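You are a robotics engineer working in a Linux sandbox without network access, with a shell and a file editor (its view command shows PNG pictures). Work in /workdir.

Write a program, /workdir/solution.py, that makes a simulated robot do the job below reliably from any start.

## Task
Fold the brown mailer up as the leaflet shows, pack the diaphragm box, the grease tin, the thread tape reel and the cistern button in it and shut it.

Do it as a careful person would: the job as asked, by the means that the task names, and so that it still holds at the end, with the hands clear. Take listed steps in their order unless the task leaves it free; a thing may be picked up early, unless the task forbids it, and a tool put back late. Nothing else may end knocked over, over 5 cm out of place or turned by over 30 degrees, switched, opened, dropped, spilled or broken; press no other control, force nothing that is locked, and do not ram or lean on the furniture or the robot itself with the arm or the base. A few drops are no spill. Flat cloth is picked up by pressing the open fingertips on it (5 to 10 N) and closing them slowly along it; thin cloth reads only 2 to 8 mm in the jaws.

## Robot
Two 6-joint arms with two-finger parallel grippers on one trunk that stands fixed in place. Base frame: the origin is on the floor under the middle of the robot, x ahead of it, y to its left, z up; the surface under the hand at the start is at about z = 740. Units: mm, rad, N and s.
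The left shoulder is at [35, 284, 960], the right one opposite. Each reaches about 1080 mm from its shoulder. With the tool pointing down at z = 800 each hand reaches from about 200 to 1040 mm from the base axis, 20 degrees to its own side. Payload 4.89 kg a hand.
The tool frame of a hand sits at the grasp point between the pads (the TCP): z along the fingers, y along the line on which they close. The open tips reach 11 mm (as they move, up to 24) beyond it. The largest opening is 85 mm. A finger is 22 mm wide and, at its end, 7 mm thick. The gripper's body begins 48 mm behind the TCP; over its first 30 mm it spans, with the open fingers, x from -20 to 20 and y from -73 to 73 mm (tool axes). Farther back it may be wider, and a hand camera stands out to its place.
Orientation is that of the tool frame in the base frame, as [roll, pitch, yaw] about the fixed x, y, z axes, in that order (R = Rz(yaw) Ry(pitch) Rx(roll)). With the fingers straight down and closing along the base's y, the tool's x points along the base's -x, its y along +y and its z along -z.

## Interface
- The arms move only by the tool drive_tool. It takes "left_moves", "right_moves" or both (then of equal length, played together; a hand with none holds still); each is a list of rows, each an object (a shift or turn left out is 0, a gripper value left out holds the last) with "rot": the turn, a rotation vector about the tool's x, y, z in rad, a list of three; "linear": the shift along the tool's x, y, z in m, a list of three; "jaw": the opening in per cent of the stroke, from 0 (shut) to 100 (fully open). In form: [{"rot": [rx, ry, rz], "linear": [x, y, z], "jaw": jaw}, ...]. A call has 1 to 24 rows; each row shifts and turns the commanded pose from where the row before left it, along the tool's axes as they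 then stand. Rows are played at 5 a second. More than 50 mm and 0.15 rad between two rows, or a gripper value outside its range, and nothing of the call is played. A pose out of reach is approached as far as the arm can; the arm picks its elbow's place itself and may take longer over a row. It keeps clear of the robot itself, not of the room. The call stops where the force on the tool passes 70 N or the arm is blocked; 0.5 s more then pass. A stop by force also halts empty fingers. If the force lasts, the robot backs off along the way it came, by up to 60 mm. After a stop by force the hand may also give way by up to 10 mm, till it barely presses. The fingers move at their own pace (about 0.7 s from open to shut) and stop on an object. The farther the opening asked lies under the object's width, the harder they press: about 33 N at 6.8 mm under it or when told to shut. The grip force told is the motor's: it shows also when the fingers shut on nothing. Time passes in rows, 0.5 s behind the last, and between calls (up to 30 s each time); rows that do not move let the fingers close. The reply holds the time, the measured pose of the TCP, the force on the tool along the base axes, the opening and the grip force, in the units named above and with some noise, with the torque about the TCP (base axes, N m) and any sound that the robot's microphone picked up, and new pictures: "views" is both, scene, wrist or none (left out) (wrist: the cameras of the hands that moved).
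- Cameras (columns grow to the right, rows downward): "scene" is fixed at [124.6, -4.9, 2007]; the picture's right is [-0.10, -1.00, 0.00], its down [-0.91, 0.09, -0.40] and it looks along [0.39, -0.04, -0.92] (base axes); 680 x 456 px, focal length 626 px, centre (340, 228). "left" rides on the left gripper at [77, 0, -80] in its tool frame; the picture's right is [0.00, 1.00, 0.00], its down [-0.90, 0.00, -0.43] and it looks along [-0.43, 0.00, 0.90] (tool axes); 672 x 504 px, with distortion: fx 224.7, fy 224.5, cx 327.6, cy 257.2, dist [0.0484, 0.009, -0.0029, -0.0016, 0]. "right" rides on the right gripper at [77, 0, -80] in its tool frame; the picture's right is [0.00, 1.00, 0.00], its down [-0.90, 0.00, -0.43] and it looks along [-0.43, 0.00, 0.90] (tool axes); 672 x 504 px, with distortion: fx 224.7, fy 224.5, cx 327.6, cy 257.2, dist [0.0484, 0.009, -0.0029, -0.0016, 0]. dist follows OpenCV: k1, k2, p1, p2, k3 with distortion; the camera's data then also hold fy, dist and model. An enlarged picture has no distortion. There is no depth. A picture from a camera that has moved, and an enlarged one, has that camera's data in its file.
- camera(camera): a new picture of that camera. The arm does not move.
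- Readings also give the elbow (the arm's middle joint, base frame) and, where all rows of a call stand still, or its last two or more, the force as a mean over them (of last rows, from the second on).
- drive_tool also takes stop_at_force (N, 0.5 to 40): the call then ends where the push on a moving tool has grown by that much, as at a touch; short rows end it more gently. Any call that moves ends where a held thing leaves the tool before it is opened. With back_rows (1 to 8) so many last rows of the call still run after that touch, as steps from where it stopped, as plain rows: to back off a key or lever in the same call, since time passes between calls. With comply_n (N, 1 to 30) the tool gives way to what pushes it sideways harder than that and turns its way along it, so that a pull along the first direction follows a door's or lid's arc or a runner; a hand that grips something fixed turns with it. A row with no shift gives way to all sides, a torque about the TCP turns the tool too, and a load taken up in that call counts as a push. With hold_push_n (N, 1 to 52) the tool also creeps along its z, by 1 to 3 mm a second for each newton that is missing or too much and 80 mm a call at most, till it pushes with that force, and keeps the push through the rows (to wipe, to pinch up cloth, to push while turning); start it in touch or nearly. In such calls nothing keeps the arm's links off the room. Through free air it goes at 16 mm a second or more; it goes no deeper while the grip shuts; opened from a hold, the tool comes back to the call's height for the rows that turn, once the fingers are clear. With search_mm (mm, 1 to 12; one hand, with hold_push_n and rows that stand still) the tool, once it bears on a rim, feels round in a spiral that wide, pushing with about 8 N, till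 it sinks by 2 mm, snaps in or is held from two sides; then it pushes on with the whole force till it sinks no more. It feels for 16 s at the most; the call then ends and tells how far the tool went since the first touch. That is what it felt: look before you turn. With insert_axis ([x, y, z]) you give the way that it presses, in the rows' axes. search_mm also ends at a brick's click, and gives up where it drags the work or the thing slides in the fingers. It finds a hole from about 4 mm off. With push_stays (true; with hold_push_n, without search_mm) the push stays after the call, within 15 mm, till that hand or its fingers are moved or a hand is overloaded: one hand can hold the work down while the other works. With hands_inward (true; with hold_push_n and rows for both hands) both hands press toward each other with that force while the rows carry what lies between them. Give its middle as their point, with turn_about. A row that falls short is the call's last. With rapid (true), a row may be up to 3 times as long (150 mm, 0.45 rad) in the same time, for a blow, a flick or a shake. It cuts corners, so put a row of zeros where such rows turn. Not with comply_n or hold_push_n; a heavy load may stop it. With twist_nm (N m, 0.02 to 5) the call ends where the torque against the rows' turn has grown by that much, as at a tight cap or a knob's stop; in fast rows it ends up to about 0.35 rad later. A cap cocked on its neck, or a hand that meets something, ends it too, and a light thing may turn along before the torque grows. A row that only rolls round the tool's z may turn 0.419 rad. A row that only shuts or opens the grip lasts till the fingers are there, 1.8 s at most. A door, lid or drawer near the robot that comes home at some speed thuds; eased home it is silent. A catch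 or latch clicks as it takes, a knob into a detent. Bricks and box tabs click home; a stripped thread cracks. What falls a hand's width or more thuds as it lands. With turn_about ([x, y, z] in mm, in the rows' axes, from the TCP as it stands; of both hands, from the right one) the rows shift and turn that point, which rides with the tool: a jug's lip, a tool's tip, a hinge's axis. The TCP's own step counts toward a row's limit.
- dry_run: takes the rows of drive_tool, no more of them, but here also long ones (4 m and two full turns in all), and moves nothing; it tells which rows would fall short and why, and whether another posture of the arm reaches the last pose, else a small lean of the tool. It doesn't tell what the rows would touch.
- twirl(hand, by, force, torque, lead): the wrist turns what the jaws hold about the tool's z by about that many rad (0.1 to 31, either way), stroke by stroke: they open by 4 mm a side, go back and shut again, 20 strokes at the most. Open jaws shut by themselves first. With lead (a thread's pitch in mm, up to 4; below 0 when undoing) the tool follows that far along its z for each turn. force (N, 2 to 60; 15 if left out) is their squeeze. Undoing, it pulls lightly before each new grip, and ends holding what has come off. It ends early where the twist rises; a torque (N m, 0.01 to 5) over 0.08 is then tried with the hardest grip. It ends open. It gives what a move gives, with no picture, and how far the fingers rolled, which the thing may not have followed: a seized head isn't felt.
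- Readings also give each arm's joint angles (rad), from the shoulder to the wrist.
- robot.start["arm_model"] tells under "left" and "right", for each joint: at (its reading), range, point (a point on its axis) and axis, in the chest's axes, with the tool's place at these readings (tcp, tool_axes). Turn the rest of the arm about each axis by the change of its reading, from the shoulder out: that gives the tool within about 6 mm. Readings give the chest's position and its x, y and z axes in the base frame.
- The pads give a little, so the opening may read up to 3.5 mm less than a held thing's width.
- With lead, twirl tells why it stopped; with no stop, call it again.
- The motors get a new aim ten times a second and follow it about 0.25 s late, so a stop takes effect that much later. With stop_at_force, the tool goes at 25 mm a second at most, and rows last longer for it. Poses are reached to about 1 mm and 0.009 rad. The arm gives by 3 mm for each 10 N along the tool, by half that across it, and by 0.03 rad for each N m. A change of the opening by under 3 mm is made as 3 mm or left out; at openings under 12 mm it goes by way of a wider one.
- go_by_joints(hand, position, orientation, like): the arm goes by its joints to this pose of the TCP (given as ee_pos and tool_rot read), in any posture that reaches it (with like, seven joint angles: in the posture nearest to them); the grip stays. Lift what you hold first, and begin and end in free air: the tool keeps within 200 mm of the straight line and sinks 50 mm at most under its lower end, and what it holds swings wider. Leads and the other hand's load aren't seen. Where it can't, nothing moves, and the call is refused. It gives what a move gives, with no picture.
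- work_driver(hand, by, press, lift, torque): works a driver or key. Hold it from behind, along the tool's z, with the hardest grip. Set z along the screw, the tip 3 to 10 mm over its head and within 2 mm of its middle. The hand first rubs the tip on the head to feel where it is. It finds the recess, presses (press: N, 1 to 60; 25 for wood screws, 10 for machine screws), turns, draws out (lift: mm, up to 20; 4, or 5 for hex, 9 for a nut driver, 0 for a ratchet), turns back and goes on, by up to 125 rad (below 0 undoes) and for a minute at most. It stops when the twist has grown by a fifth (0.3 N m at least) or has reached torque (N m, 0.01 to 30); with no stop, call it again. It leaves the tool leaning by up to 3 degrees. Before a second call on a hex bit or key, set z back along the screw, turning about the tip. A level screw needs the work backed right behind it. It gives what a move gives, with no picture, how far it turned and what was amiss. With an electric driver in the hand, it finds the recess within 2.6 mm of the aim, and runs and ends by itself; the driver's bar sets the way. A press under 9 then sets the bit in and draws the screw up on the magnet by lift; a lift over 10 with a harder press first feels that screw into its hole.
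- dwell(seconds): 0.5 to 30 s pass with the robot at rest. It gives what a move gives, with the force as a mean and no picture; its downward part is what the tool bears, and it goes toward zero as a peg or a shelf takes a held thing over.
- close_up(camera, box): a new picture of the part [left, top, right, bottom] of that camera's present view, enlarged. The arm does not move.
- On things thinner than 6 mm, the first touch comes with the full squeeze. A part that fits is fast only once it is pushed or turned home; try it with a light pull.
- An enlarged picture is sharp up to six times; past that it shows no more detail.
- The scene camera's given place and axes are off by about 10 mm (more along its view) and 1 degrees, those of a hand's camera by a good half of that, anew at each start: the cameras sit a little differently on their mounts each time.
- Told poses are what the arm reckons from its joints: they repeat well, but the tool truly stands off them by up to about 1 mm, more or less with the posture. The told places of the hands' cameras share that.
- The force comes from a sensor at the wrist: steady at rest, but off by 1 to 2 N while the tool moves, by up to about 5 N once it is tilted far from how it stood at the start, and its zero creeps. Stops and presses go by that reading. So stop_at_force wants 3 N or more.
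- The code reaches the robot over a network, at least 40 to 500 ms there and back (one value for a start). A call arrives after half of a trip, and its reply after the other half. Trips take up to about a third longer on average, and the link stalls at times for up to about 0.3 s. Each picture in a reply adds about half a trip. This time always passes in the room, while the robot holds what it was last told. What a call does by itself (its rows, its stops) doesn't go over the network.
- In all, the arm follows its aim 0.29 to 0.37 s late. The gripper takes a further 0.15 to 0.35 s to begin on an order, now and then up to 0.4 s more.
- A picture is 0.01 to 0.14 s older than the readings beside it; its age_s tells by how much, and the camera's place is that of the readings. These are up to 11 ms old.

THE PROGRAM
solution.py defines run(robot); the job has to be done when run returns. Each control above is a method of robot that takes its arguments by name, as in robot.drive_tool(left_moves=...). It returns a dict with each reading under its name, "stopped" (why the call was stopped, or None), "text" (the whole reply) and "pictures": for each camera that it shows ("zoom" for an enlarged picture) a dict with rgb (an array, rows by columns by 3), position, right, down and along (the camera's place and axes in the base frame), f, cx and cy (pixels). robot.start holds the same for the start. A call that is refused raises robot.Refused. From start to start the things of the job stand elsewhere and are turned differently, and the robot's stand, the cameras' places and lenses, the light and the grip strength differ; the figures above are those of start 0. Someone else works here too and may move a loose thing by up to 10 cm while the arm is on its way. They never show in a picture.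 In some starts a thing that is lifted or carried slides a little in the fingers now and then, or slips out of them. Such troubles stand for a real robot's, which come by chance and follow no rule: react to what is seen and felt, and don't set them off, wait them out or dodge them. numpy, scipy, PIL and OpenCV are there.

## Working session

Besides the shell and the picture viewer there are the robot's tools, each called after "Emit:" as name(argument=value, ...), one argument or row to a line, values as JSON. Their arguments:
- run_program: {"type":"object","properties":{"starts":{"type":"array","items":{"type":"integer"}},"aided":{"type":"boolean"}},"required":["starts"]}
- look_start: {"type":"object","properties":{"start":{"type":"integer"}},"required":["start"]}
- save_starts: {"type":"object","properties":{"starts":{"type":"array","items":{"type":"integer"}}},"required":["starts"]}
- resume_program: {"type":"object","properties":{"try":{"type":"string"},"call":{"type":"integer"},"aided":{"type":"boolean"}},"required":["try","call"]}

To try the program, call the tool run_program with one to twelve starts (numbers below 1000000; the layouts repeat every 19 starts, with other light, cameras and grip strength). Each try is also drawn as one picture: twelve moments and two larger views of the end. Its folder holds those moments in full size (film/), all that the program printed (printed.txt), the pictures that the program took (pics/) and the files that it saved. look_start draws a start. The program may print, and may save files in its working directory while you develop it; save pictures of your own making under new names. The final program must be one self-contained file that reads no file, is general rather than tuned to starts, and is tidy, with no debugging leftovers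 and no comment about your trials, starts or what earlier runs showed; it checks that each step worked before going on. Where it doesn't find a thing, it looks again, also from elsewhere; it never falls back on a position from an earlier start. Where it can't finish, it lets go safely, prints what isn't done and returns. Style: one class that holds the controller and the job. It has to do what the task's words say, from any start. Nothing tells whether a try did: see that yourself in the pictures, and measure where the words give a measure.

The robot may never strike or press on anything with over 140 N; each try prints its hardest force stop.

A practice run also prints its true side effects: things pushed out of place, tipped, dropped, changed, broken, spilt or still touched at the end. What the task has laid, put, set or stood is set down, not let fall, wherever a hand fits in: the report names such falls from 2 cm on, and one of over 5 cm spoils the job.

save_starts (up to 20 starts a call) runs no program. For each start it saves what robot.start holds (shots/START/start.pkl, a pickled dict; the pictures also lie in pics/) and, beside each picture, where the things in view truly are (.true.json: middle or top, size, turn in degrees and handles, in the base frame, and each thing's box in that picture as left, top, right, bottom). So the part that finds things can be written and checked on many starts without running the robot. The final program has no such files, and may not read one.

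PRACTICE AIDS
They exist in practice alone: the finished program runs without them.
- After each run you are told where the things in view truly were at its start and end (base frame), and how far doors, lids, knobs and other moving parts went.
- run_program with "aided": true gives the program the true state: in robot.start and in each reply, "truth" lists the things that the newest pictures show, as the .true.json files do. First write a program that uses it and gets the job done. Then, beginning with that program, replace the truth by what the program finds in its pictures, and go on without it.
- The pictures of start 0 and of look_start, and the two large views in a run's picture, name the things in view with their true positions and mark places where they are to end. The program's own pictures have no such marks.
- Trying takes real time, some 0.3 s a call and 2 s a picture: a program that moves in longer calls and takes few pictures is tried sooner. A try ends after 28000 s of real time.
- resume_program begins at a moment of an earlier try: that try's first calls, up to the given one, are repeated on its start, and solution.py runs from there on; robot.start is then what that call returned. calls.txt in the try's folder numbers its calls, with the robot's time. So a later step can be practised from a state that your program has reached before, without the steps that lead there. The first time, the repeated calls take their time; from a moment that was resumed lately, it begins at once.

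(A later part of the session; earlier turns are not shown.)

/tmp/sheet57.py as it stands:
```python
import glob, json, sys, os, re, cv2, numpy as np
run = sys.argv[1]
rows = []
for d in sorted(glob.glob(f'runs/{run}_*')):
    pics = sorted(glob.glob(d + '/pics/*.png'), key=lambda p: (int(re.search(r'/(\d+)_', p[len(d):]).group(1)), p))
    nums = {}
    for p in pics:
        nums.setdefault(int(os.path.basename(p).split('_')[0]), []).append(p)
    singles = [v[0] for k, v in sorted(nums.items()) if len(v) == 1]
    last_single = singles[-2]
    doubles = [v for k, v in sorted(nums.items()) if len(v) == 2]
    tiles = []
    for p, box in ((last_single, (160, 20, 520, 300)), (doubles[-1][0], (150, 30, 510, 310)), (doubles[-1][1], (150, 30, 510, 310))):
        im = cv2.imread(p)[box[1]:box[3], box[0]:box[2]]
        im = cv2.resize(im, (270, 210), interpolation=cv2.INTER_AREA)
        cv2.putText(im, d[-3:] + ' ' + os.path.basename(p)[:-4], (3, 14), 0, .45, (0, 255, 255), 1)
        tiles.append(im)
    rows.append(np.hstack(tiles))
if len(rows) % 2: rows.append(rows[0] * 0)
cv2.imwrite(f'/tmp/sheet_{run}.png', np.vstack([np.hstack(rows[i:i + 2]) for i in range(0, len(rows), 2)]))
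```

```bash
cd /workdir && cmp solution.py dev/main_059.py && echo same; wc -l solution.py; python3 /tmp/sheet57.py 059; ls -la /tmp/sheet_059.png
```

```text
same
1262 solution.py
-rw-r--r-- 1 agent agent 2639907 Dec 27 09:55 /tmp/sheet_059.png
```

View /tmp/sheet_059.png

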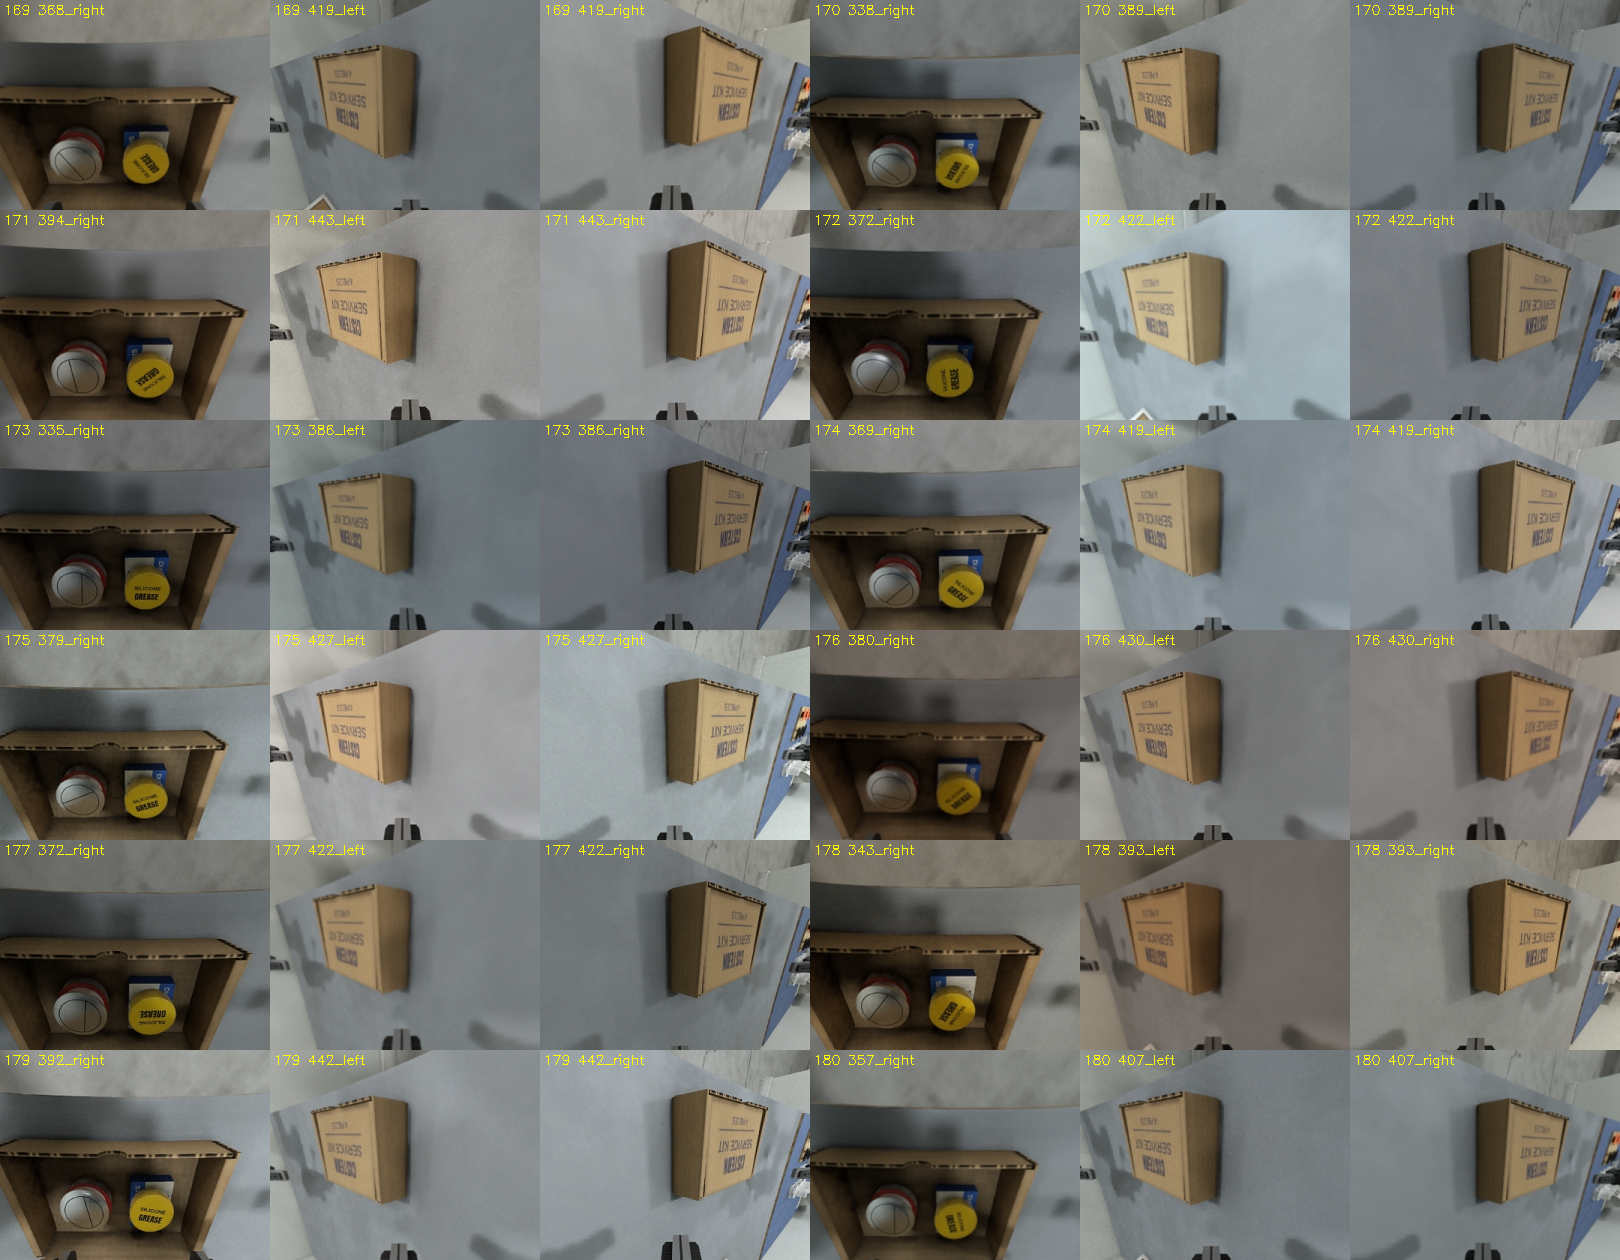

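Emit:
run_program(
  starts=[181,182,183,184,185,186,187],
  aided=false,
)

```text
start 181: the program ran to its end; ended at 869 s after 396 calls; force stops 0; side effects: none; picture: runs/060_start181/film.png
truly, at the start (base frame, mm): brown mailer middle [763.0, 157.0, 741.0], turned 75.0 degrees; diaphragm box middle [764.0, 400.0, 749.0], turned -170.0 degrees; brown mailer inside top [760.0, 158.0, 743.0], turned 75.0 degrees; grease tin middle [657.0, 478.0, 749.0], turned -129.0 degrees; thread tape reel middle [571.0, -207.0, 748.0], turned 131.0 degrees; cistern button middle [787.0, -137.0, 749.0], turned 175.0 degrees; brown mailer right lid wing middle [634.0, 295.0, 741.0], turned to 0.0 degrees (shut 90.0, open 0.0); brown mailer right back ear middle [717.0, 289.0, 741.0], turned to 0.0 degrees (shut 90.0, open 0.0); brown mailer right inner wall middle [809.0, 323.0, 741.0], turned to 0.0 degrees (shut 90.0, open 0.0); brown mailer right wall top middle [801.0, 297.0, 741.0], turned to 0.0 degrees (shut 90.0, open 0.0); brown mailer right outer wall middle [794.0, 271.0, 741.0], turned to -0.0 degrees (shut 90.0, open 0.0); brown mailer tuck flap middle [537.0, 219.0, 741.0], turned to -0.0 degrees (shut 90.0, open 0.0); brown mailer lid middle [610.0, 199.0, 741.0], turned to -0.0 degrees (shut 90.0, open 0.0); brown mailer left inner wall middle [718.0, -8.0, 741.0], turned to 0.0 degrees (shut 90.0, open 0.0); brown mailer left back ear middle [657.0, 68.0, 741.0], turned to 0.0 degrees (shut 90.0, open 0.0); brown mailer back wall middle [686.0, 179.0, 741.0], turned to -0.0 degrees (shut 90.0, open 0.0)
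truly, at the end (base frame, mm): brown mailer middle [611.0, 47.0, 741.0], turned -91.0 degrees; brown mailer right wall top middle [609.0, -43.0, 790.0], turned to 90.0 degrees (shut 90.0, open 0.0); brown mailer left wall top middle [612.0, 138.0, 789.0], turned to 90.7 degrees (shut 90.0, open 0.0); brown mailer right outer wall middle [609.0, -46.0, 766.0], turned to 89.4 degrees (shut 90.0, open 0.0); brown mailer left outer wall middle [612.0, 141.0, 766.0], turned to 89.4 degrees (shut 90.0, open 0.0); brown mailer right lid wing middle [609.0, -33.0, 770.0], turned to 94.4 degrees (shut 90.0, open 0.0); brown mailer right inner wall middle [609.0, -39.0, 766.0], turned to 89.1 degrees (shut 90.0, open 0.0); brown mailer left inner wall middle [612.0, 134.0, 766.0], turned to 88.5 degrees (shut 90.0, open 0.0); brown mailer left lid wing middle [611.0, 125.0, 770.0], turned to 103.0 degrees (shut 90.0, open 0.0); brown mailer lid middle [611.0, 47.0, 787.0], turned to 91.1 degrees (shut 90.0, open 0.0); brown mailer front wall middle [554.0, 48.0, 765.0], turned to 89.2 degrees (shut 90.0, open 0.0); brown mailer tuck flap middle [557.0, 48.0, 764.0], turned to 88.4 degrees (shut 90.0, open 0.0); brown mailer back wall middle [666.0, 46.0, 766.0], turned to 91.3 degrees (shut 90.0, open 0.0)
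truly, parts that move: brown mailer right lid wing turns from 90 (shut) to 0 (open) degrees: 0 at the start, -35.6 to 172 on the way, 94.4 at the end; brown mailer right back ear turns from 90 (shut) to 0 (open) degrees: 0 at the start, -78.3 to 156.6 on the way, 89.5 at the end; brown mailer right inner wall turns from 90 (shut) to 0 (open) degrees: 0 at the start, 0 to 109.2 on the way, 89.1 at the end; brown mailer right wall top turns from 90 (shut) to 0 (open) degrees: 0 at the start, 0 to 98.7 on the way, 90 at the end; brown mailer right outer wall turns from 90 (shut) to 0 (open) degrees: -0 at the start, -0 to 90.6 on the way, 89.4 at the end; brown mailer tuck flap turns from 90 (shut) to 0 (open) degrees: -0 at the start, -0 to 118.7 on the way, 88.4 at the end; brown mailer lid turns from 90 (shut) to 0 (open) degrees: -0 at the start, -2 to 91.1 on the way, 91.1 at the end; brown mailer left inner wall turns from 90 (shut) to 0 (open) degrees: 0 at the start, 0 to 109.2 on the way, 88.5 at the end
The mailer is folded, packed and shut.

start 182: the program ran to its end; ended at 826 s after 385 calls; force stops 0; side effects: none; picture: runs/060_start182/film.png
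truly, at the start (base frame, mm): brown mailer middle [612.0, 57.0, 741.0], turned -90.0 degrees; diaphragm box middle [563.0, 340.0, 749.0], turned -45.0 degrees; brown mailer inside top [616.0, 57.0, 743.0], turned -90.0 degrees; grease tin middle [613.0, 461.0, 749.0], turned 11.0 degrees; thread tape reel middle [578.0, -212.0, 748.0], turned -37.0 degrees; cistern button middle [480.0, -148.0, 749.0], turned 33.0 degrees; brown mailer left inner wall middle [612.0, 229.0, 741.0], turned to 0.0 degrees (shut 90.0, open 0.0); brown mailer left wall top middle [612.0, 202.0, 741.0], turned to 0.0 degrees (shut 90.0, open 0.0); brown mailer left outer wall middle [612.0, 175.0, 741.0], turned to -0.0 degrees (shut 90.0, open 0.0); brown mailer left back ear middle [691.0, 171.0, 741.0], turned to 0.0 degrees (shut 90.0, open 0.0); brown mailer left front ear middle [533.0, 172.0, 741.0], turned to -0.0 degrees (shut 90.0, open 0.0); brown mailer left lid wing middle [773.0, 156.0, 741.0], turned to 0.0 degrees (shut 90.0, open 0.0); brown mailer right inner wall middle [611.0, -114.0, 741.0], turned to 0.0 degrees (shut 90.0, open 0.0); brown mailer right wall top middle [611.0, -88.0, 741.0], turned to 0.0 degrees (shut 90.0, open 0.0); brown mailer right back ear middle [691.0, -57.0, 741.0], turned to 0.0 degrees (shut 90.0, open 0.0); brown mailer right outer wall middle [611.0, -60.0, 741.0], turned to -0.0 degrees (shut 90.0, open 0.0)
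truly, at the end (base frame, mm): brown mailer right wall top middle [510.0, -30.0, 789.0], turned to 90.6 degrees (shut 90.0, open 0.0); brown mailer left wall top middle [515.0, 150.0, 789.0], turned to 92.5 degrees (shut 90.0, open 0.0); brown mailer right outer wall middle [510.0, -34.0, 766.0], turned to 89.4 degrees (shut 90.0, open 0.0); brown mailer left outer wall middle [516.0, 153.0, 766.0], turned to 89.4 degrees (shut 90.0, open 0.0); brown mailer right lid wing middle [510.0, -21.0, 770.0], turned to 95.0 degrees (shut 90.0, open 0.0); brown mailer right inner wall middle [511.0, -27.0, 766.0], turned to 88.5 degrees (shut 90.0, open 0.0); brown mailer left inner wall middle [515.0, 146.0, 766.0], turned to 86.6 degrees (shut 90.0, open 0.0); brown mailer left lid wing middle [514.0, 138.0, 771.0], turned to 103.1 degrees (shut 90.0, open 0.0); brown mailer lid middle [513.0, 60.0, 787.0], turned to 90.6 degrees (shut 90.0, open 0.0); brown mailer tuck flap middle [459.0, 61.0, 765.0], turned to 88.9 degrees (shut 90.0, open 0.0); brown mailer front wall middle [456.0, 61.0, 765.0], turned to 89.0 degrees (shut 90.0, open 0.0); brown mailer back wall middle [569.0, 58.0, 766.0], turned to 91.4 degrees (shut 90.0, open 0.0)
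truly, parts that move: brown mailer left inner wall turns from 90 (shut) to 0 (open) degrees: 0 at the start, 0 to 101.8 on the way, 86.6 at the end; brown mailer left wall top turns from 90 (shut) to 0 (open) degrees: 0 at the start, -0.4 to 99.1 on the way, 92.5 at the end; brown mailer left outer wall turns from 90 (shut) to 0 (open) degrees: -0 at the start, -0.1 to 90.6 on the way, 89.4 at the end; brown mailer left back ear turns from 90 (shut) to 0 (open) degrees: 0 at the start, -77.5 to 157.8 on the way, 89.5 at the end; brown mailer left front ear turns from 90 (shut) to 0 (open) degrees: -0 at the start, -78.9 to 159.8 on the way, 89.5 at the end; brown mailer left lid wing turns from 90 (shut) to 0 (open) degrees: 0 at the start, -34.9 to 172 on the way, 103.1 at the end; brown mailer right inner wall turns from 90 (shut) to 0 (open) degrees: 0 at the start, 0 to 109.1 on the way, 88.5 at the end; brown mailer right wall top turns from 90 (shut) to 0 (open) degrees: 0 at the start, 0 to 98.9 on the way, 90.6 at the end
Packing the grease tin: stopped in row 10 (left hand): the held thing left the tool; the commanded pose is now the measured one
The mailer is folded, packed and shut.

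start 183: the program ran to its end; ended at 827 s after 383 calls; force stops 0; side effects: none; picture: runs/060_start183/film.png
truly, at the start (base frame, mm): brown mailer middle [625.0, 6.0, 741.0], turned -133.0 degrees; diaphragm box middle [695.0, 236.0, 749.0], turned -75.0 degrees; brown mailer inside top [628.0, 3.0, 743.0], turned -133.0 degrees; grease tin middle [573.0, 292.0, 749.0], turned 169.0 degrees; thread tape reel middle [582.0, -243.0, 748.0], turned 117.0 degrees; cistern button middle [707.0, -316.0, 749.0], turned -132.0 degrees; brown mailer right lid wing middle [676.0, -177.0, 741.0], turned to 0.0 degrees (shut 90.0, open 0.0); brown mailer right back ear middle [605.0, -132.0, 741.0], turned to 0.0 degrees (shut 90.0, open 0.0); brown mailer tuck flap middle [797.0, -154.0, 741.0], turned to 0.0 degrees (shut 90.0, open 0.0); brown mailer lid middle [742.0, -103.0, 741.0], turned to -0.0 degrees (shut 90.0, open 0.0); brown mailer right inner wall middle [508.0, -120.0, 741.0], turned to 0.0 degrees (shut 90.0, open 0.0); brown mailer left front ear middle [645.0, 143.0, 741.0], turned to -0.0 degrees (shut 90.0, open 0.0); brown mailer right wall top middle [527.0, -100.0, 741.0], turned to 0.0 degrees (shut 90.0, open 0.0); brown mailer left inner wall middle [742.0, 131.0, 741.0], turned to 0.0 degrees (shut 90.0, open 0.0); brown mailer right outer wall middle [545.0, -80.0, 741.0], turned to -0.0 degrees (shut 90.0, open 0.0); brown mailer left wall top middle [724.0, 112.0, 741.0], turned to 0.0 degrees (shut 90.0, open 0.0)
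truly, at the end (base frame, mm): brown mailer right wall top middle [512.0, -52.0, 790.0], turned to 90.2 degrees (shut 90.0, open 0.0); brown mailer left wall top middle [519.0, 128.0, 789.0], turned to 91.2 degrees (shut 90.0, open 0.0); brown mailer right outer wall middle [512.0, -55.0, 766.0], turned to 89.4 degrees (shut 90.0, open 0.0); brown mailer left outer wall middle [519.0, 131.0, 766.0], turned to 89.4 degrees (shut 90.0, open 0.0); brown mailer right inner wall middle [512.0, -48.0, 766.0], turned to 88.9 degrees (shut 90.0, open 0.0); brown mailer right lid wing middle [512.0, -42.0, 770.0], turned to 96.8 degrees (shut 90.0, open 0.0); brown mailer left inner wall middle [519.0, 124.0, 766.0], turned to 88.0 degrees (shut 90.0, open 0.0); brown mailer left lid wing middle [518.0, 116.0, 770.0], turned to 103.0 degrees (shut 90.0, open 0.0); brown mailer lid middle [516.0, 38.0, 787.0], turned to 91.1 degrees (shut 90.0, open 0.0); brown mailer front wall middle [459.0, 40.0, 765.0], turned to 89.2 degrees (shut 90.0, open 0.0); brown mailer tuck flap middle [462.0, 40.0, 764.0], turned to 88.4 degrees (shut 90.0, open 0.0); brown mailer back wall middle [571.0, 36.0, 766.0], turned to 91.3 degrees (shut 90.0, open 0.0)
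truly, parts that move: brown mailer right lid wing turns from 90 (shut) to 0 (open) degrees: 0 at the start, -35.9 to 172 on the way, 96.8 at the end; brown mailer right back ear turns from 90 (shut) to 0 (open) degrees: 0 at the start, -78 to 160.1 on the way, 89.5 at the end; brown mailer tuck flap turns from 90 (shut) to 0 (open) degrees: 0 at the start, 0 to 118.7 on the way, 88.4 at the end; brown mailer lid turns from 90 (shut) to 0 (open) degrees: -0 at the start, -0.8 to 91.1 on the way, 91.1 at the end; brown mailer right inner wall turns from 90 (shut) to 0 (open) degrees: 0 at the start, 0 to 109.4 on the way, 88.9 at the end; brown mailer left front ear turns from 90 (shut) to 0 (open) degrees: -0 at the start, -78.9 to 158.3 on the way, 89.5 at the end; brown mailer right wall top turns from 90 (shut) to 0 (open) degrees: 0 at the start, 0 to 98.8 on the way, 90.2 at the end; brown mailer left inner wall turns from 90 (shut) to 0 (open) degrees: 0 at the start, 0 to 108.6 on the way, 88 at the end
The mailer is folded, packed and shut.

start 184: the program ran to its end; ended at 757 s after 378 calls; force stops 0; side effects: none; picture: runs/060_start184/film.png
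truly, at the start (base frame, mm): brown mailer middle [744.0, 148.0, 741.0], turned 90.0 degrees; diaphragm box middle [572.0, 350.0, 749.0], turned 135.0 degrees; brown mailer inside top [740.0, 148.0, 743.0], turned 90.0 degrees; grease tin middle [652.0, 369.0, 749.0], turned -75.0 degrees; thread tape reel middle [592.0, -140.0, 748.0], turned -53.0 degrees; cistern button middle [607.0, -253.0, 749.0], turned 26.0 degrees; brown mailer right lid wing middle [583.0, 247.0, 741.0], turned to 0.0 degrees (shut 90.0, open 0.0); brown mailer right back ear middle [665.0, 263.0, 741.0], turned to 0.0 degrees (shut 90.0, open 0.0); brown mailer right inner wall middle [745.0, 320.0, 741.0], turned to 0.0 degrees (shut 90.0, open 0.0); brown mailer right wall top middle [745.0, 293.0, 741.0], turned to 0.0 degrees (shut 90.0, open 0.0); brown mailer right outer wall middle [745.0, 266.0, 741.0], turned to -0.0 degrees (shut 90.0, open 0.0); brown mailer left inner wall middle [744.0, -24.0, 741.0], turned to 0.0 degrees (shut 90.0, open 0.0); brown mailer left back ear middle [665.0, 34.0, 741.0], turned to 0.0 degrees (shut 90.0, open 0.0); brown mailer left lid wing middle [583.0, 49.0, 741.0], turned to 0.0 degrees (shut 90.0, open 0.0); brown mailer left wall top middle [744.0, 3.0, 741.0], turned to 0.0 degrees (shut 90.0, open 0.0); brown mailer lid middle [585.0, 148.0, 741.0], turned to -0.0 degrees (shut 90.0, open 0.0)
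truly, at the end (base frame, mm): brown mailer middle [565.0, 46.0, 741.0], turned -91.0 degrees; brown mailer inside top [569.0, 46.0, 743.0], turned -91.0 degrees; brown mailer right wall top middle [563.0, -44.0, 790.0], turned to 90.0 degrees (shut 90.0, open 0.0); brown mailer left wall top middle [567.0, 136.0, 790.0], turned to 90.4 degrees (shut 90.0, open 0.0); brown mailer right outer wall middle [563.0, -48.0, 766.0], turned to 89.4 degrees (shut 90.0, open 0.0); brown mailer left outer wall middle [568.0, 140.0, 766.0], turned to 89.4 degrees (shut 90.0, open 0.0); brown mailer right lid wing middle [562.0, -35.0, 770.0], turned to 93.7 degrees (shut 90.0, open 0.0); brown mailer right inner wall middle [563.0, -40.0, 766.0], turned to 89.2 degrees (shut 90.0, open 0.0); brown mailer left inner wall middle [567.0, 132.0, 766.0], turned to 88.7 degrees (shut 90.0, open 0.0); brown mailer left lid wing middle [566.0, 124.0, 770.0], turned to 102.8 degrees (shut 90.0, open 0.0); brown mailer lid middle [565.0, 46.0, 787.0], turned to 90.9 degrees (shut 90.0, open 0.0); brown mailer front wall middle [508.0, 47.0, 765.0], turned to 89.0 degrees (shut 90.0, open 0.0); brown mailer tuck flap middle [511.0, 47.0, 764.0], turned to 88.5 degrees (shut 90.0, open 0.0); brown mailer back wall middle [621.0, 45.0, 766.0], turned to 91.5 degrees (shut 90.0, open 0.0)
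truly, parts that move: brown mailer right lid wing turns from 90 (shut) to 0 (open) degrees: 0 at the start, -35.7 to 172 on the way, 93.7 at the end; brown mailer right back ear turns from 90 (shut) to 0 (open) degrees: 0 at the start, -77.9 to 159.7 on the way, 89.5 at the end; brown mailer right inner wall turns from 90 (shut) to 0 (open) degrees: 0 at the start, 0 to 109 on the way, 89.2 at the end; brown mailer right wall top turns from 90 (shut) to 0 (open) degrees: 0 at the start, 0 to 99.1 on the way, 90 at the end; brown mailer right outer wall turns from 90 (shut) to 0 (open) degrees: -0 at the start, -0.1 to 90.5 on the way, 89.4 at the end; brown mailer left inner wall turns from 90 (shut) to 0 (open) degrees: 0 at the start, 0 to 109.8 on the way, 88.7 at the end; brown mailer left back ear turns from 90 (shut) to 0 (open) degrees: 0 at the start, -77.9 to 159.1 on the way, 89.5 at the end; brown mailer left lid wing turns from 90 (shut) to 0 (open) degrees: 0 at the start, -35.3 to 172 on the way, 102.8 at the end
The mailer is folded, packed and shut.

start 185: the program ran to its end; ended at 828 s after 376 calls; force stops 0; side effects: none; picture: runs/060_start185/film.png
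truly, at the start (base frame, mm): brown mailer middle [536.0, 13.0, 741.0], turned -83.0 degrees; diaphragm box middle [611.0, 294.0, 749.0], turned 132.0 degrees; brown mailer inside top [540.0, 13.0, 743.0], turned -83.0 degrees; grease tin middle [477.0, 226.0, 749.0], turned 18.0 degrees; thread tape reel middle [580.0, -389.0, 748.0], turned -153.0 degrees; cistern button middle [706.0, -204.0, 749.0], turned 130.0 degrees; brown mailer left inner wall middle [517.0, 183.0, 741.0], turned to 0.0 degrees (shut 90.0, open 0.0); brown mailer left back ear middle [602.0, 135.0, 741.0], turned to 0.0 degrees (shut 90.0, open 0.0); brown mailer left wall top middle [520.0, 156.0, 741.0], turned to 0.0 degrees (shut 90.0, open 0.0); brown mailer left outer wall middle [523.0, 129.0, 741.0], turned to 0.0 degrees (shut 90.0, open 0.0); brown mailer right inner wall middle [556.0, -158.0, 741.0], turned to 0.0 degrees (shut 90.0, open 0.0); brown mailer left lid wing middle [685.0, 130.0, 741.0], turned to 0.0 degrees (shut 90.0, open 0.0); brown mailer right wall top middle [553.0, -131.0, 741.0], turned to 0.0 degrees (shut 90.0, open 0.0); brown mailer right back ear middle [628.0, -92.0, 741.0], turned to 0.0 degrees (shut 90.0, open 0.0); brown mailer left front ear middle [445.0, 117.0, 741.0], turned to -0.0 degrees (shut 90.0, open 0.0); brown mailer right lid wing middle [708.0, -67.0, 741.0], turned to 0.0 degrees (shut 90.0, open 0.0)
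truly, at the end (base frame, mm): brown mailer right wall top middle [511.0, -44.0, 789.0], turned to 91.3 degrees (shut 90.0, open 0.0); brown mailer left wall top middle [518.0, 136.0, 790.0], turned to 90.5 degrees (shut 90.0, open 0.0); brown mailer right outer wall middle [510.0, -47.0, 766.0], turned to 89.4 degrees (shut 90.0, open 0.0); brown mailer left outer wall middle [518.0, 140.0, 766.0], turned to 89.4 degrees (shut 90.0, open 0.0); brown mailer right lid wing middle [510.0, -34.0, 770.0], turned to 95.3 degrees (shut 90.0, open 0.0); brown mailer right inner wall middle [511.0, -40.0, 766.0], turned to 87.8 degrees (shut 90.0, open 0.0); brown mailer left inner wall middle [518.0, 132.0, 766.0], turned to 88.6 degrees (shut 90.0, open 0.0); brown mailer left lid wing middle [517.0, 124.0, 771.0], turned to 102.9 degrees (shut 90.0, open 0.0); brown mailer lid middle [515.0, 46.0, 787.0], turned to 90.8 degrees (shut 90.0, open 0.0); brown mailer front wall middle [457.0, 49.0, 765.0], turned to 89.1 degrees (shut 90.0, open 0.0); brown mailer tuck flap middle [460.0, 48.0, 765.0], turned to 88.7 degrees (shut 90.0, open 0.0); brown mailer back wall middle [570.0, 44.0, 766.0], turned to 91.4 degrees (shut 90.0, open 0.0)
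truly, parts that move: brown mailer left inner wall turns from 90 (shut) to 0 (open) degrees: 0 at the start, 0 to 109.1 on the way, 88.6 at the end; brown mailer left back ear turns from 90 (shut) to 0 (open) degrees: 0 at the start, -77.6 to 158 on the way, 89.5 at the end; brown mailer left wall top turns from 90 (shut) to 0 (open) degrees: 0 at the start, -0.5 to 99.1 on the way, 90.5 at the end; brown mailer left outer wall turns from 90 (shut) to 0 (open) degrees: 0 at the start, -0.1 to 90.6 on the way, 89.4 at the end; brown mailer right inner wall turns from 90 (shut) to 0 (open) degrees: 0 at the start, 0 to 108.9 on the way, 87.8 at the end; brown mailer left lid wing turns from 90 (shut) to 0 (open) degrees: 0 at the start, -35.2 to 172 on the way, 102.9 at the end; brown mailer right wall top turns from 90 (shut) to 0 (open) degrees: 0 at the start, -0.1 to 99 on the way, 91.3 at the end; brown mailer right back ear turns from 90 (shut) to 0 (open) degrees: 0 at the start, -77.6 to 157.5 on the way, 89.5 at the end
The mailer is folded, packed and shut.

start 186: the program ran to its end; ended at 799 s after 385 calls; force stops 0; side effects: none; picture: runs/060_start186/film.png
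truly, at the start (base frame, mm): brown mailer middle [652.0, 53.0, 741.0], turned 45.0 degrees; diaphragm box middle [588.0, 404.0, 749.0], turned -43.0 degrees; brown mailer inside top [649.0, 56.0, 743.0], turned 45.0 degrees; grease tin middle [767.0, 320.0, 749.0], turned -39.0 degrees; thread tape reel middle [736.0, -323.0, 748.0], turned -17.0 degrees; cistern button middle [745.0, -129.0, 749.0], turned 138.0 degrees; brown mailer right lid wing middle [606.0, 237.0, 741.0], turned to 0.0 degrees (shut 90.0, open 0.0); brown mailer right back ear middle [676.0, 190.0, 741.0], turned to 0.0 degrees (shut 90.0, open 0.0); brown mailer left inner wall middle [531.0, -69.0, 741.0], turned to 0.0 degrees (shut 90.0, open 0.0); brown mailer left wall top middle [550.0, -50.0, 741.0], turned to 0.0 degrees (shut 90.0, open 0.0); brown mailer left front ear middle [628.0, -84.0, 741.0], turned to -0.0 degrees (shut 90.0, open 0.0); brown mailer left outer wall middle [569.0, -31.0, 741.0], turned to 0.0 degrees (shut 90.0, open 0.0); brown mailer lid middle [538.0, 165.0, 741.0], turned to -0.0 degrees (shut 90.0, open 0.0); brown mailer tuck flap middle [485.0, 218.0, 741.0], turned to 0.0 degrees (shut 90.0, open 0.0); brown mailer back wall middle [594.0, 110.0, 741.0], turned to -0.0 degrees (shut 90.0, open 0.0); brown mailer right wall top middle [753.0, 156.0, 741.0], turned to 0.0 degrees (shut 90.0, open 0.0)
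truly, at the end (base frame, mm): brown mailer middle [562.0, 47.0, 741.0], turned -90.0 degrees; brown mailer inside top [566.0, 47.0, 743.0], turned -90.0 degrees; brown mailer left wall top middle [562.0, 137.0, 789.0], turned to 91.2 degrees (shut 90.0, open 0.0); brown mailer right wall top middle [561.0, -43.0, 790.0], turned to 90.0 degrees (shut 90.0, open 0.0); brown mailer left outer wall middle [562.0, 140.0, 766.0], turned to 89.4 degrees (shut 90.0, open 0.0); brown mailer right outer wall middle [561.0, -47.0, 766.0], turned to 89.4 degrees (shut 90.0, open 0.0); brown mailer left lid wing middle [561.0, 125.0, 772.0], turned to 103.0 degrees (shut 90.0, open 0.0); brown mailer left inner wall middle [562.0, 133.0, 766.0], turned to 88.0 degrees (shut 90.0, open 0.0); brown mailer right lid wing middle [560.0, -34.0, 771.0], turned to 94.8 degrees (shut 90.0, open 0.0); brown mailer right inner wall middle [561.0, -40.0, 766.0], turned to 89.2 degrees (shut 90.0, open 0.0); brown mailer lid middle [562.0, 47.0, 789.0], turned to 89.5 degrees (shut 90.0, open 0.0); brown mailer tuck flap middle [508.0, 47.0, 767.0], turned to 90.0 degrees (shut 90.0, open 0.0); brown mailer front wall middle [505.0, 47.0, 765.0], turned to 89.0 degrees (shut 90.0, open 0.0); brown mailer back wall middle [617.0, 46.0, 766.0], turned to 91.4 degrees (shut 90.0, open 0.0)
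truly, parts that move: brown mailer right lid wing turns from 90 (shut) to 0 (open) degrees: 0 at the start, -35.3 to 172 on the way, 94.8 at the end; brown mailer right back ear turns from 90 (shut) to 0 (open) degrees: 0 at the start, -78.1 to 154.7 on the way, 89.5 at the end; brown mailer left inner wall turns from 90 (shut) to 0 (open) degrees: 0 at the start, 0 to 109.1 on the way, 88 at the end; brown mailer left wall top turns from 90 (shut) to 0 (open) degrees: 0 at the start, -0.6 to 99.2 on the way, 91.2 at the end; brown mailer left front ear turns from 90 (shut) to 0 (open) degrees: -0 at the start, -78.9 to 163.3 on the way, 89.5 at the end; brown mailer left outer wall turns from 90 (shut) to 0 (open) degrees: 0 at the start, 0 to 90.6 on the way, 89.4 at the end; brown mailer lid turns from 90 (shut) to 0 (open) degrees: -0 at the start, -2 to 89.5 on the way, 89.5 at the end; brown mailer tuck flap turns from 90 (shut) to 0 (open) degrees: 0 at the start, 0 to 118.7 on the way, 90 at the end
The mailer is folded, packed and shut.

start 187: the program ran to its end; ended at 824 s after 383 calls; force stops 0; side effects: none; picture: runs/060_start187/film.png
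truly, at the start (base frame, mm): brown mailer middle [668.0, 69.0, 741.0], turned 153.0 degrees; diaphragm box middle [744.0, 221.0, 749.0], turned 110.0 degrees; brown mailer inside top [666.0, 66.0, 743.0], turned 153.0 degrees; grease tin middle [604.0, 350.0, 749.0], turned -111.0 degrees; thread tape reel middle [786.0, -165.0, 748.0], turned 9.0 degrees; cistern button middle [688.0, -311.0, 749.0], turned 122.0 degrees; brown mailer tuck flap middle [562.0, -140.0, 741.0], turned to 0.0 degrees (shut 90.0, open 0.0); brown mailer left lid wing middle [684.0, -120.0, 741.0], turned to 0.0 degrees (shut 90.0, open 0.0); brown mailer lid middle [596.0, -73.0, 741.0], turned to -0.0 degrees (shut 90.0, open 0.0); brown mailer left back ear middle [735.0, -53.0, 741.0], turned to 0.0 degrees (shut 90.0, open 0.0); brown mailer back wall middle [632.0, -3.0, 741.0], turned to -0.0 degrees (shut 90.0, open 0.0); brown mailer right lid wing middle [507.0, -30.0, 741.0], turned to 0.0 degrees (shut 90.0, open 0.0); brown mailer right front ear middle [602.0, 191.0, 741.0], turned to -0.0 degrees (shut 90.0, open 0.0); brown mailer right back ear middle [530.0, 50.0, 741.0], turned to 0.0 degrees (shut 90.0, open 0.0); brown mailer right inner wall middle [515.0, 147.0, 741.0], turned to 0.0 degrees (shut 90.0, open 0.0); brown mailer right wall top middle [539.0, 134.0, 741.0], turned to 0.0 degrees (shut 90.0, open 0.0)
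truly, at the end (base frame, mm): brown mailer left wall top middle [517.0, 143.0, 789.0], turned to 92.1 degrees (shut 90.0, open 0.0); brown mailer right wall top middle [513.0, -37.0, 789.0], turned to 90.6 degrees (shut 90.0, open 0.0); brown mailer left outer wall middle [517.0, 146.0, 766.0], turned to 89.4 degrees (shut 90.0, open 0.0); brown mailer right outer wall middle [513.0, -41.0, 766.0], turned to 89.4 degrees (shut 90.0, open 0.0); brown mailer left lid wing middle [515.0, 131.0, 772.0], turned to 103.1 degrees (shut 90.0, open 0.0); brown mailer left inner wall middle [517.0, 139.0, 766.0], turned to 87.0 degrees (shut 90.0, open 0.0); brown mailer right lid wing middle [512.0, -28.0, 772.0], turned to 95.3 degrees (shut 90.0, open 0.0); brown mailer right inner wall middle [513.0, -34.0, 766.0], turned to 88.5 degrees (shut 90.0, open 0.0); brown mailer lid middle [515.0, 53.0, 789.0], turned to 89.3 degrees (shut 90.0, open 0.0); brown mailer tuck flap middle [461.0, 54.0, 767.0], turned to 90.2 degrees (shut 90.0, open 0.0); brown mailer front wall middle [458.0, 54.0, 765.0], turned to 89.0 degrees (shut 90.0, open 0.0); brown mailer back wall middle [571.0, 52.0, 766.0], turned to 91.5 degrees (shut 90.0, open 0.0)
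truly, parts that move: brown mailer tuck flap turns from 90 (shut) to 0 (open) degrees: 0 at the start, 0 to 118.7 on the way, 90.2 at the end; brown mailer left lid wing turns from 90 (shut) to 0 (open) degrees: 0 at the start, -35.2 to 172 on the way, 103.1 at the end; brown mailer lid turns from 90 (shut) to 0 (open) degrees: -0 at the start, -0.5 to 89.3 on the way, 89.3 at the end; brown mailer left back ear turns from 90 (shut) to 0 (open) degrees: 0 at the start, -76.3 to 157 on the way, 89.5 at the end; brown mailer back wall turns from 90 (shut) to 0 (open) degrees: -0 at the start, -0.1 to 161.6 on the way, 91.5 at the end; brown mailer right lid wing turns from 90 (shut) to 0 (open) degrees: 0 at the start, -35.7 to 172 on the way, 95.3 at the end; brown mailer right front ear turns from 90 (shut) to 0 (open) degrees: -0 at the start, -78.9 to 159 on the way, 89.5 at the end; brown mailer right back ear turns from 90 (shut) to 0 (open) degrees: 0 at the start, -76.3 to 157.2 on the way, 89.5 at the end
The mailer is folded, packed and shut.
```

```bash
cd /workdir; python3 /tmp/sheet57.py 060; ls -la /tmp/sheet_060.png; cat runs/060_start182/printed.txt; grep -n "left the tool" -B3 -A25 runs/060_start182/calls.txt | cut -c1-220 | head -70
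```

```text
-rw-r--r-- 1 agent agent 1576529 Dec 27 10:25 /tmp/sheet_060.png
Packing the grease tin: stopped in row 10 (left hand): the held thing left the tool; the commanded pose is now the measured one
The mailer is folded, packed and shut.
```

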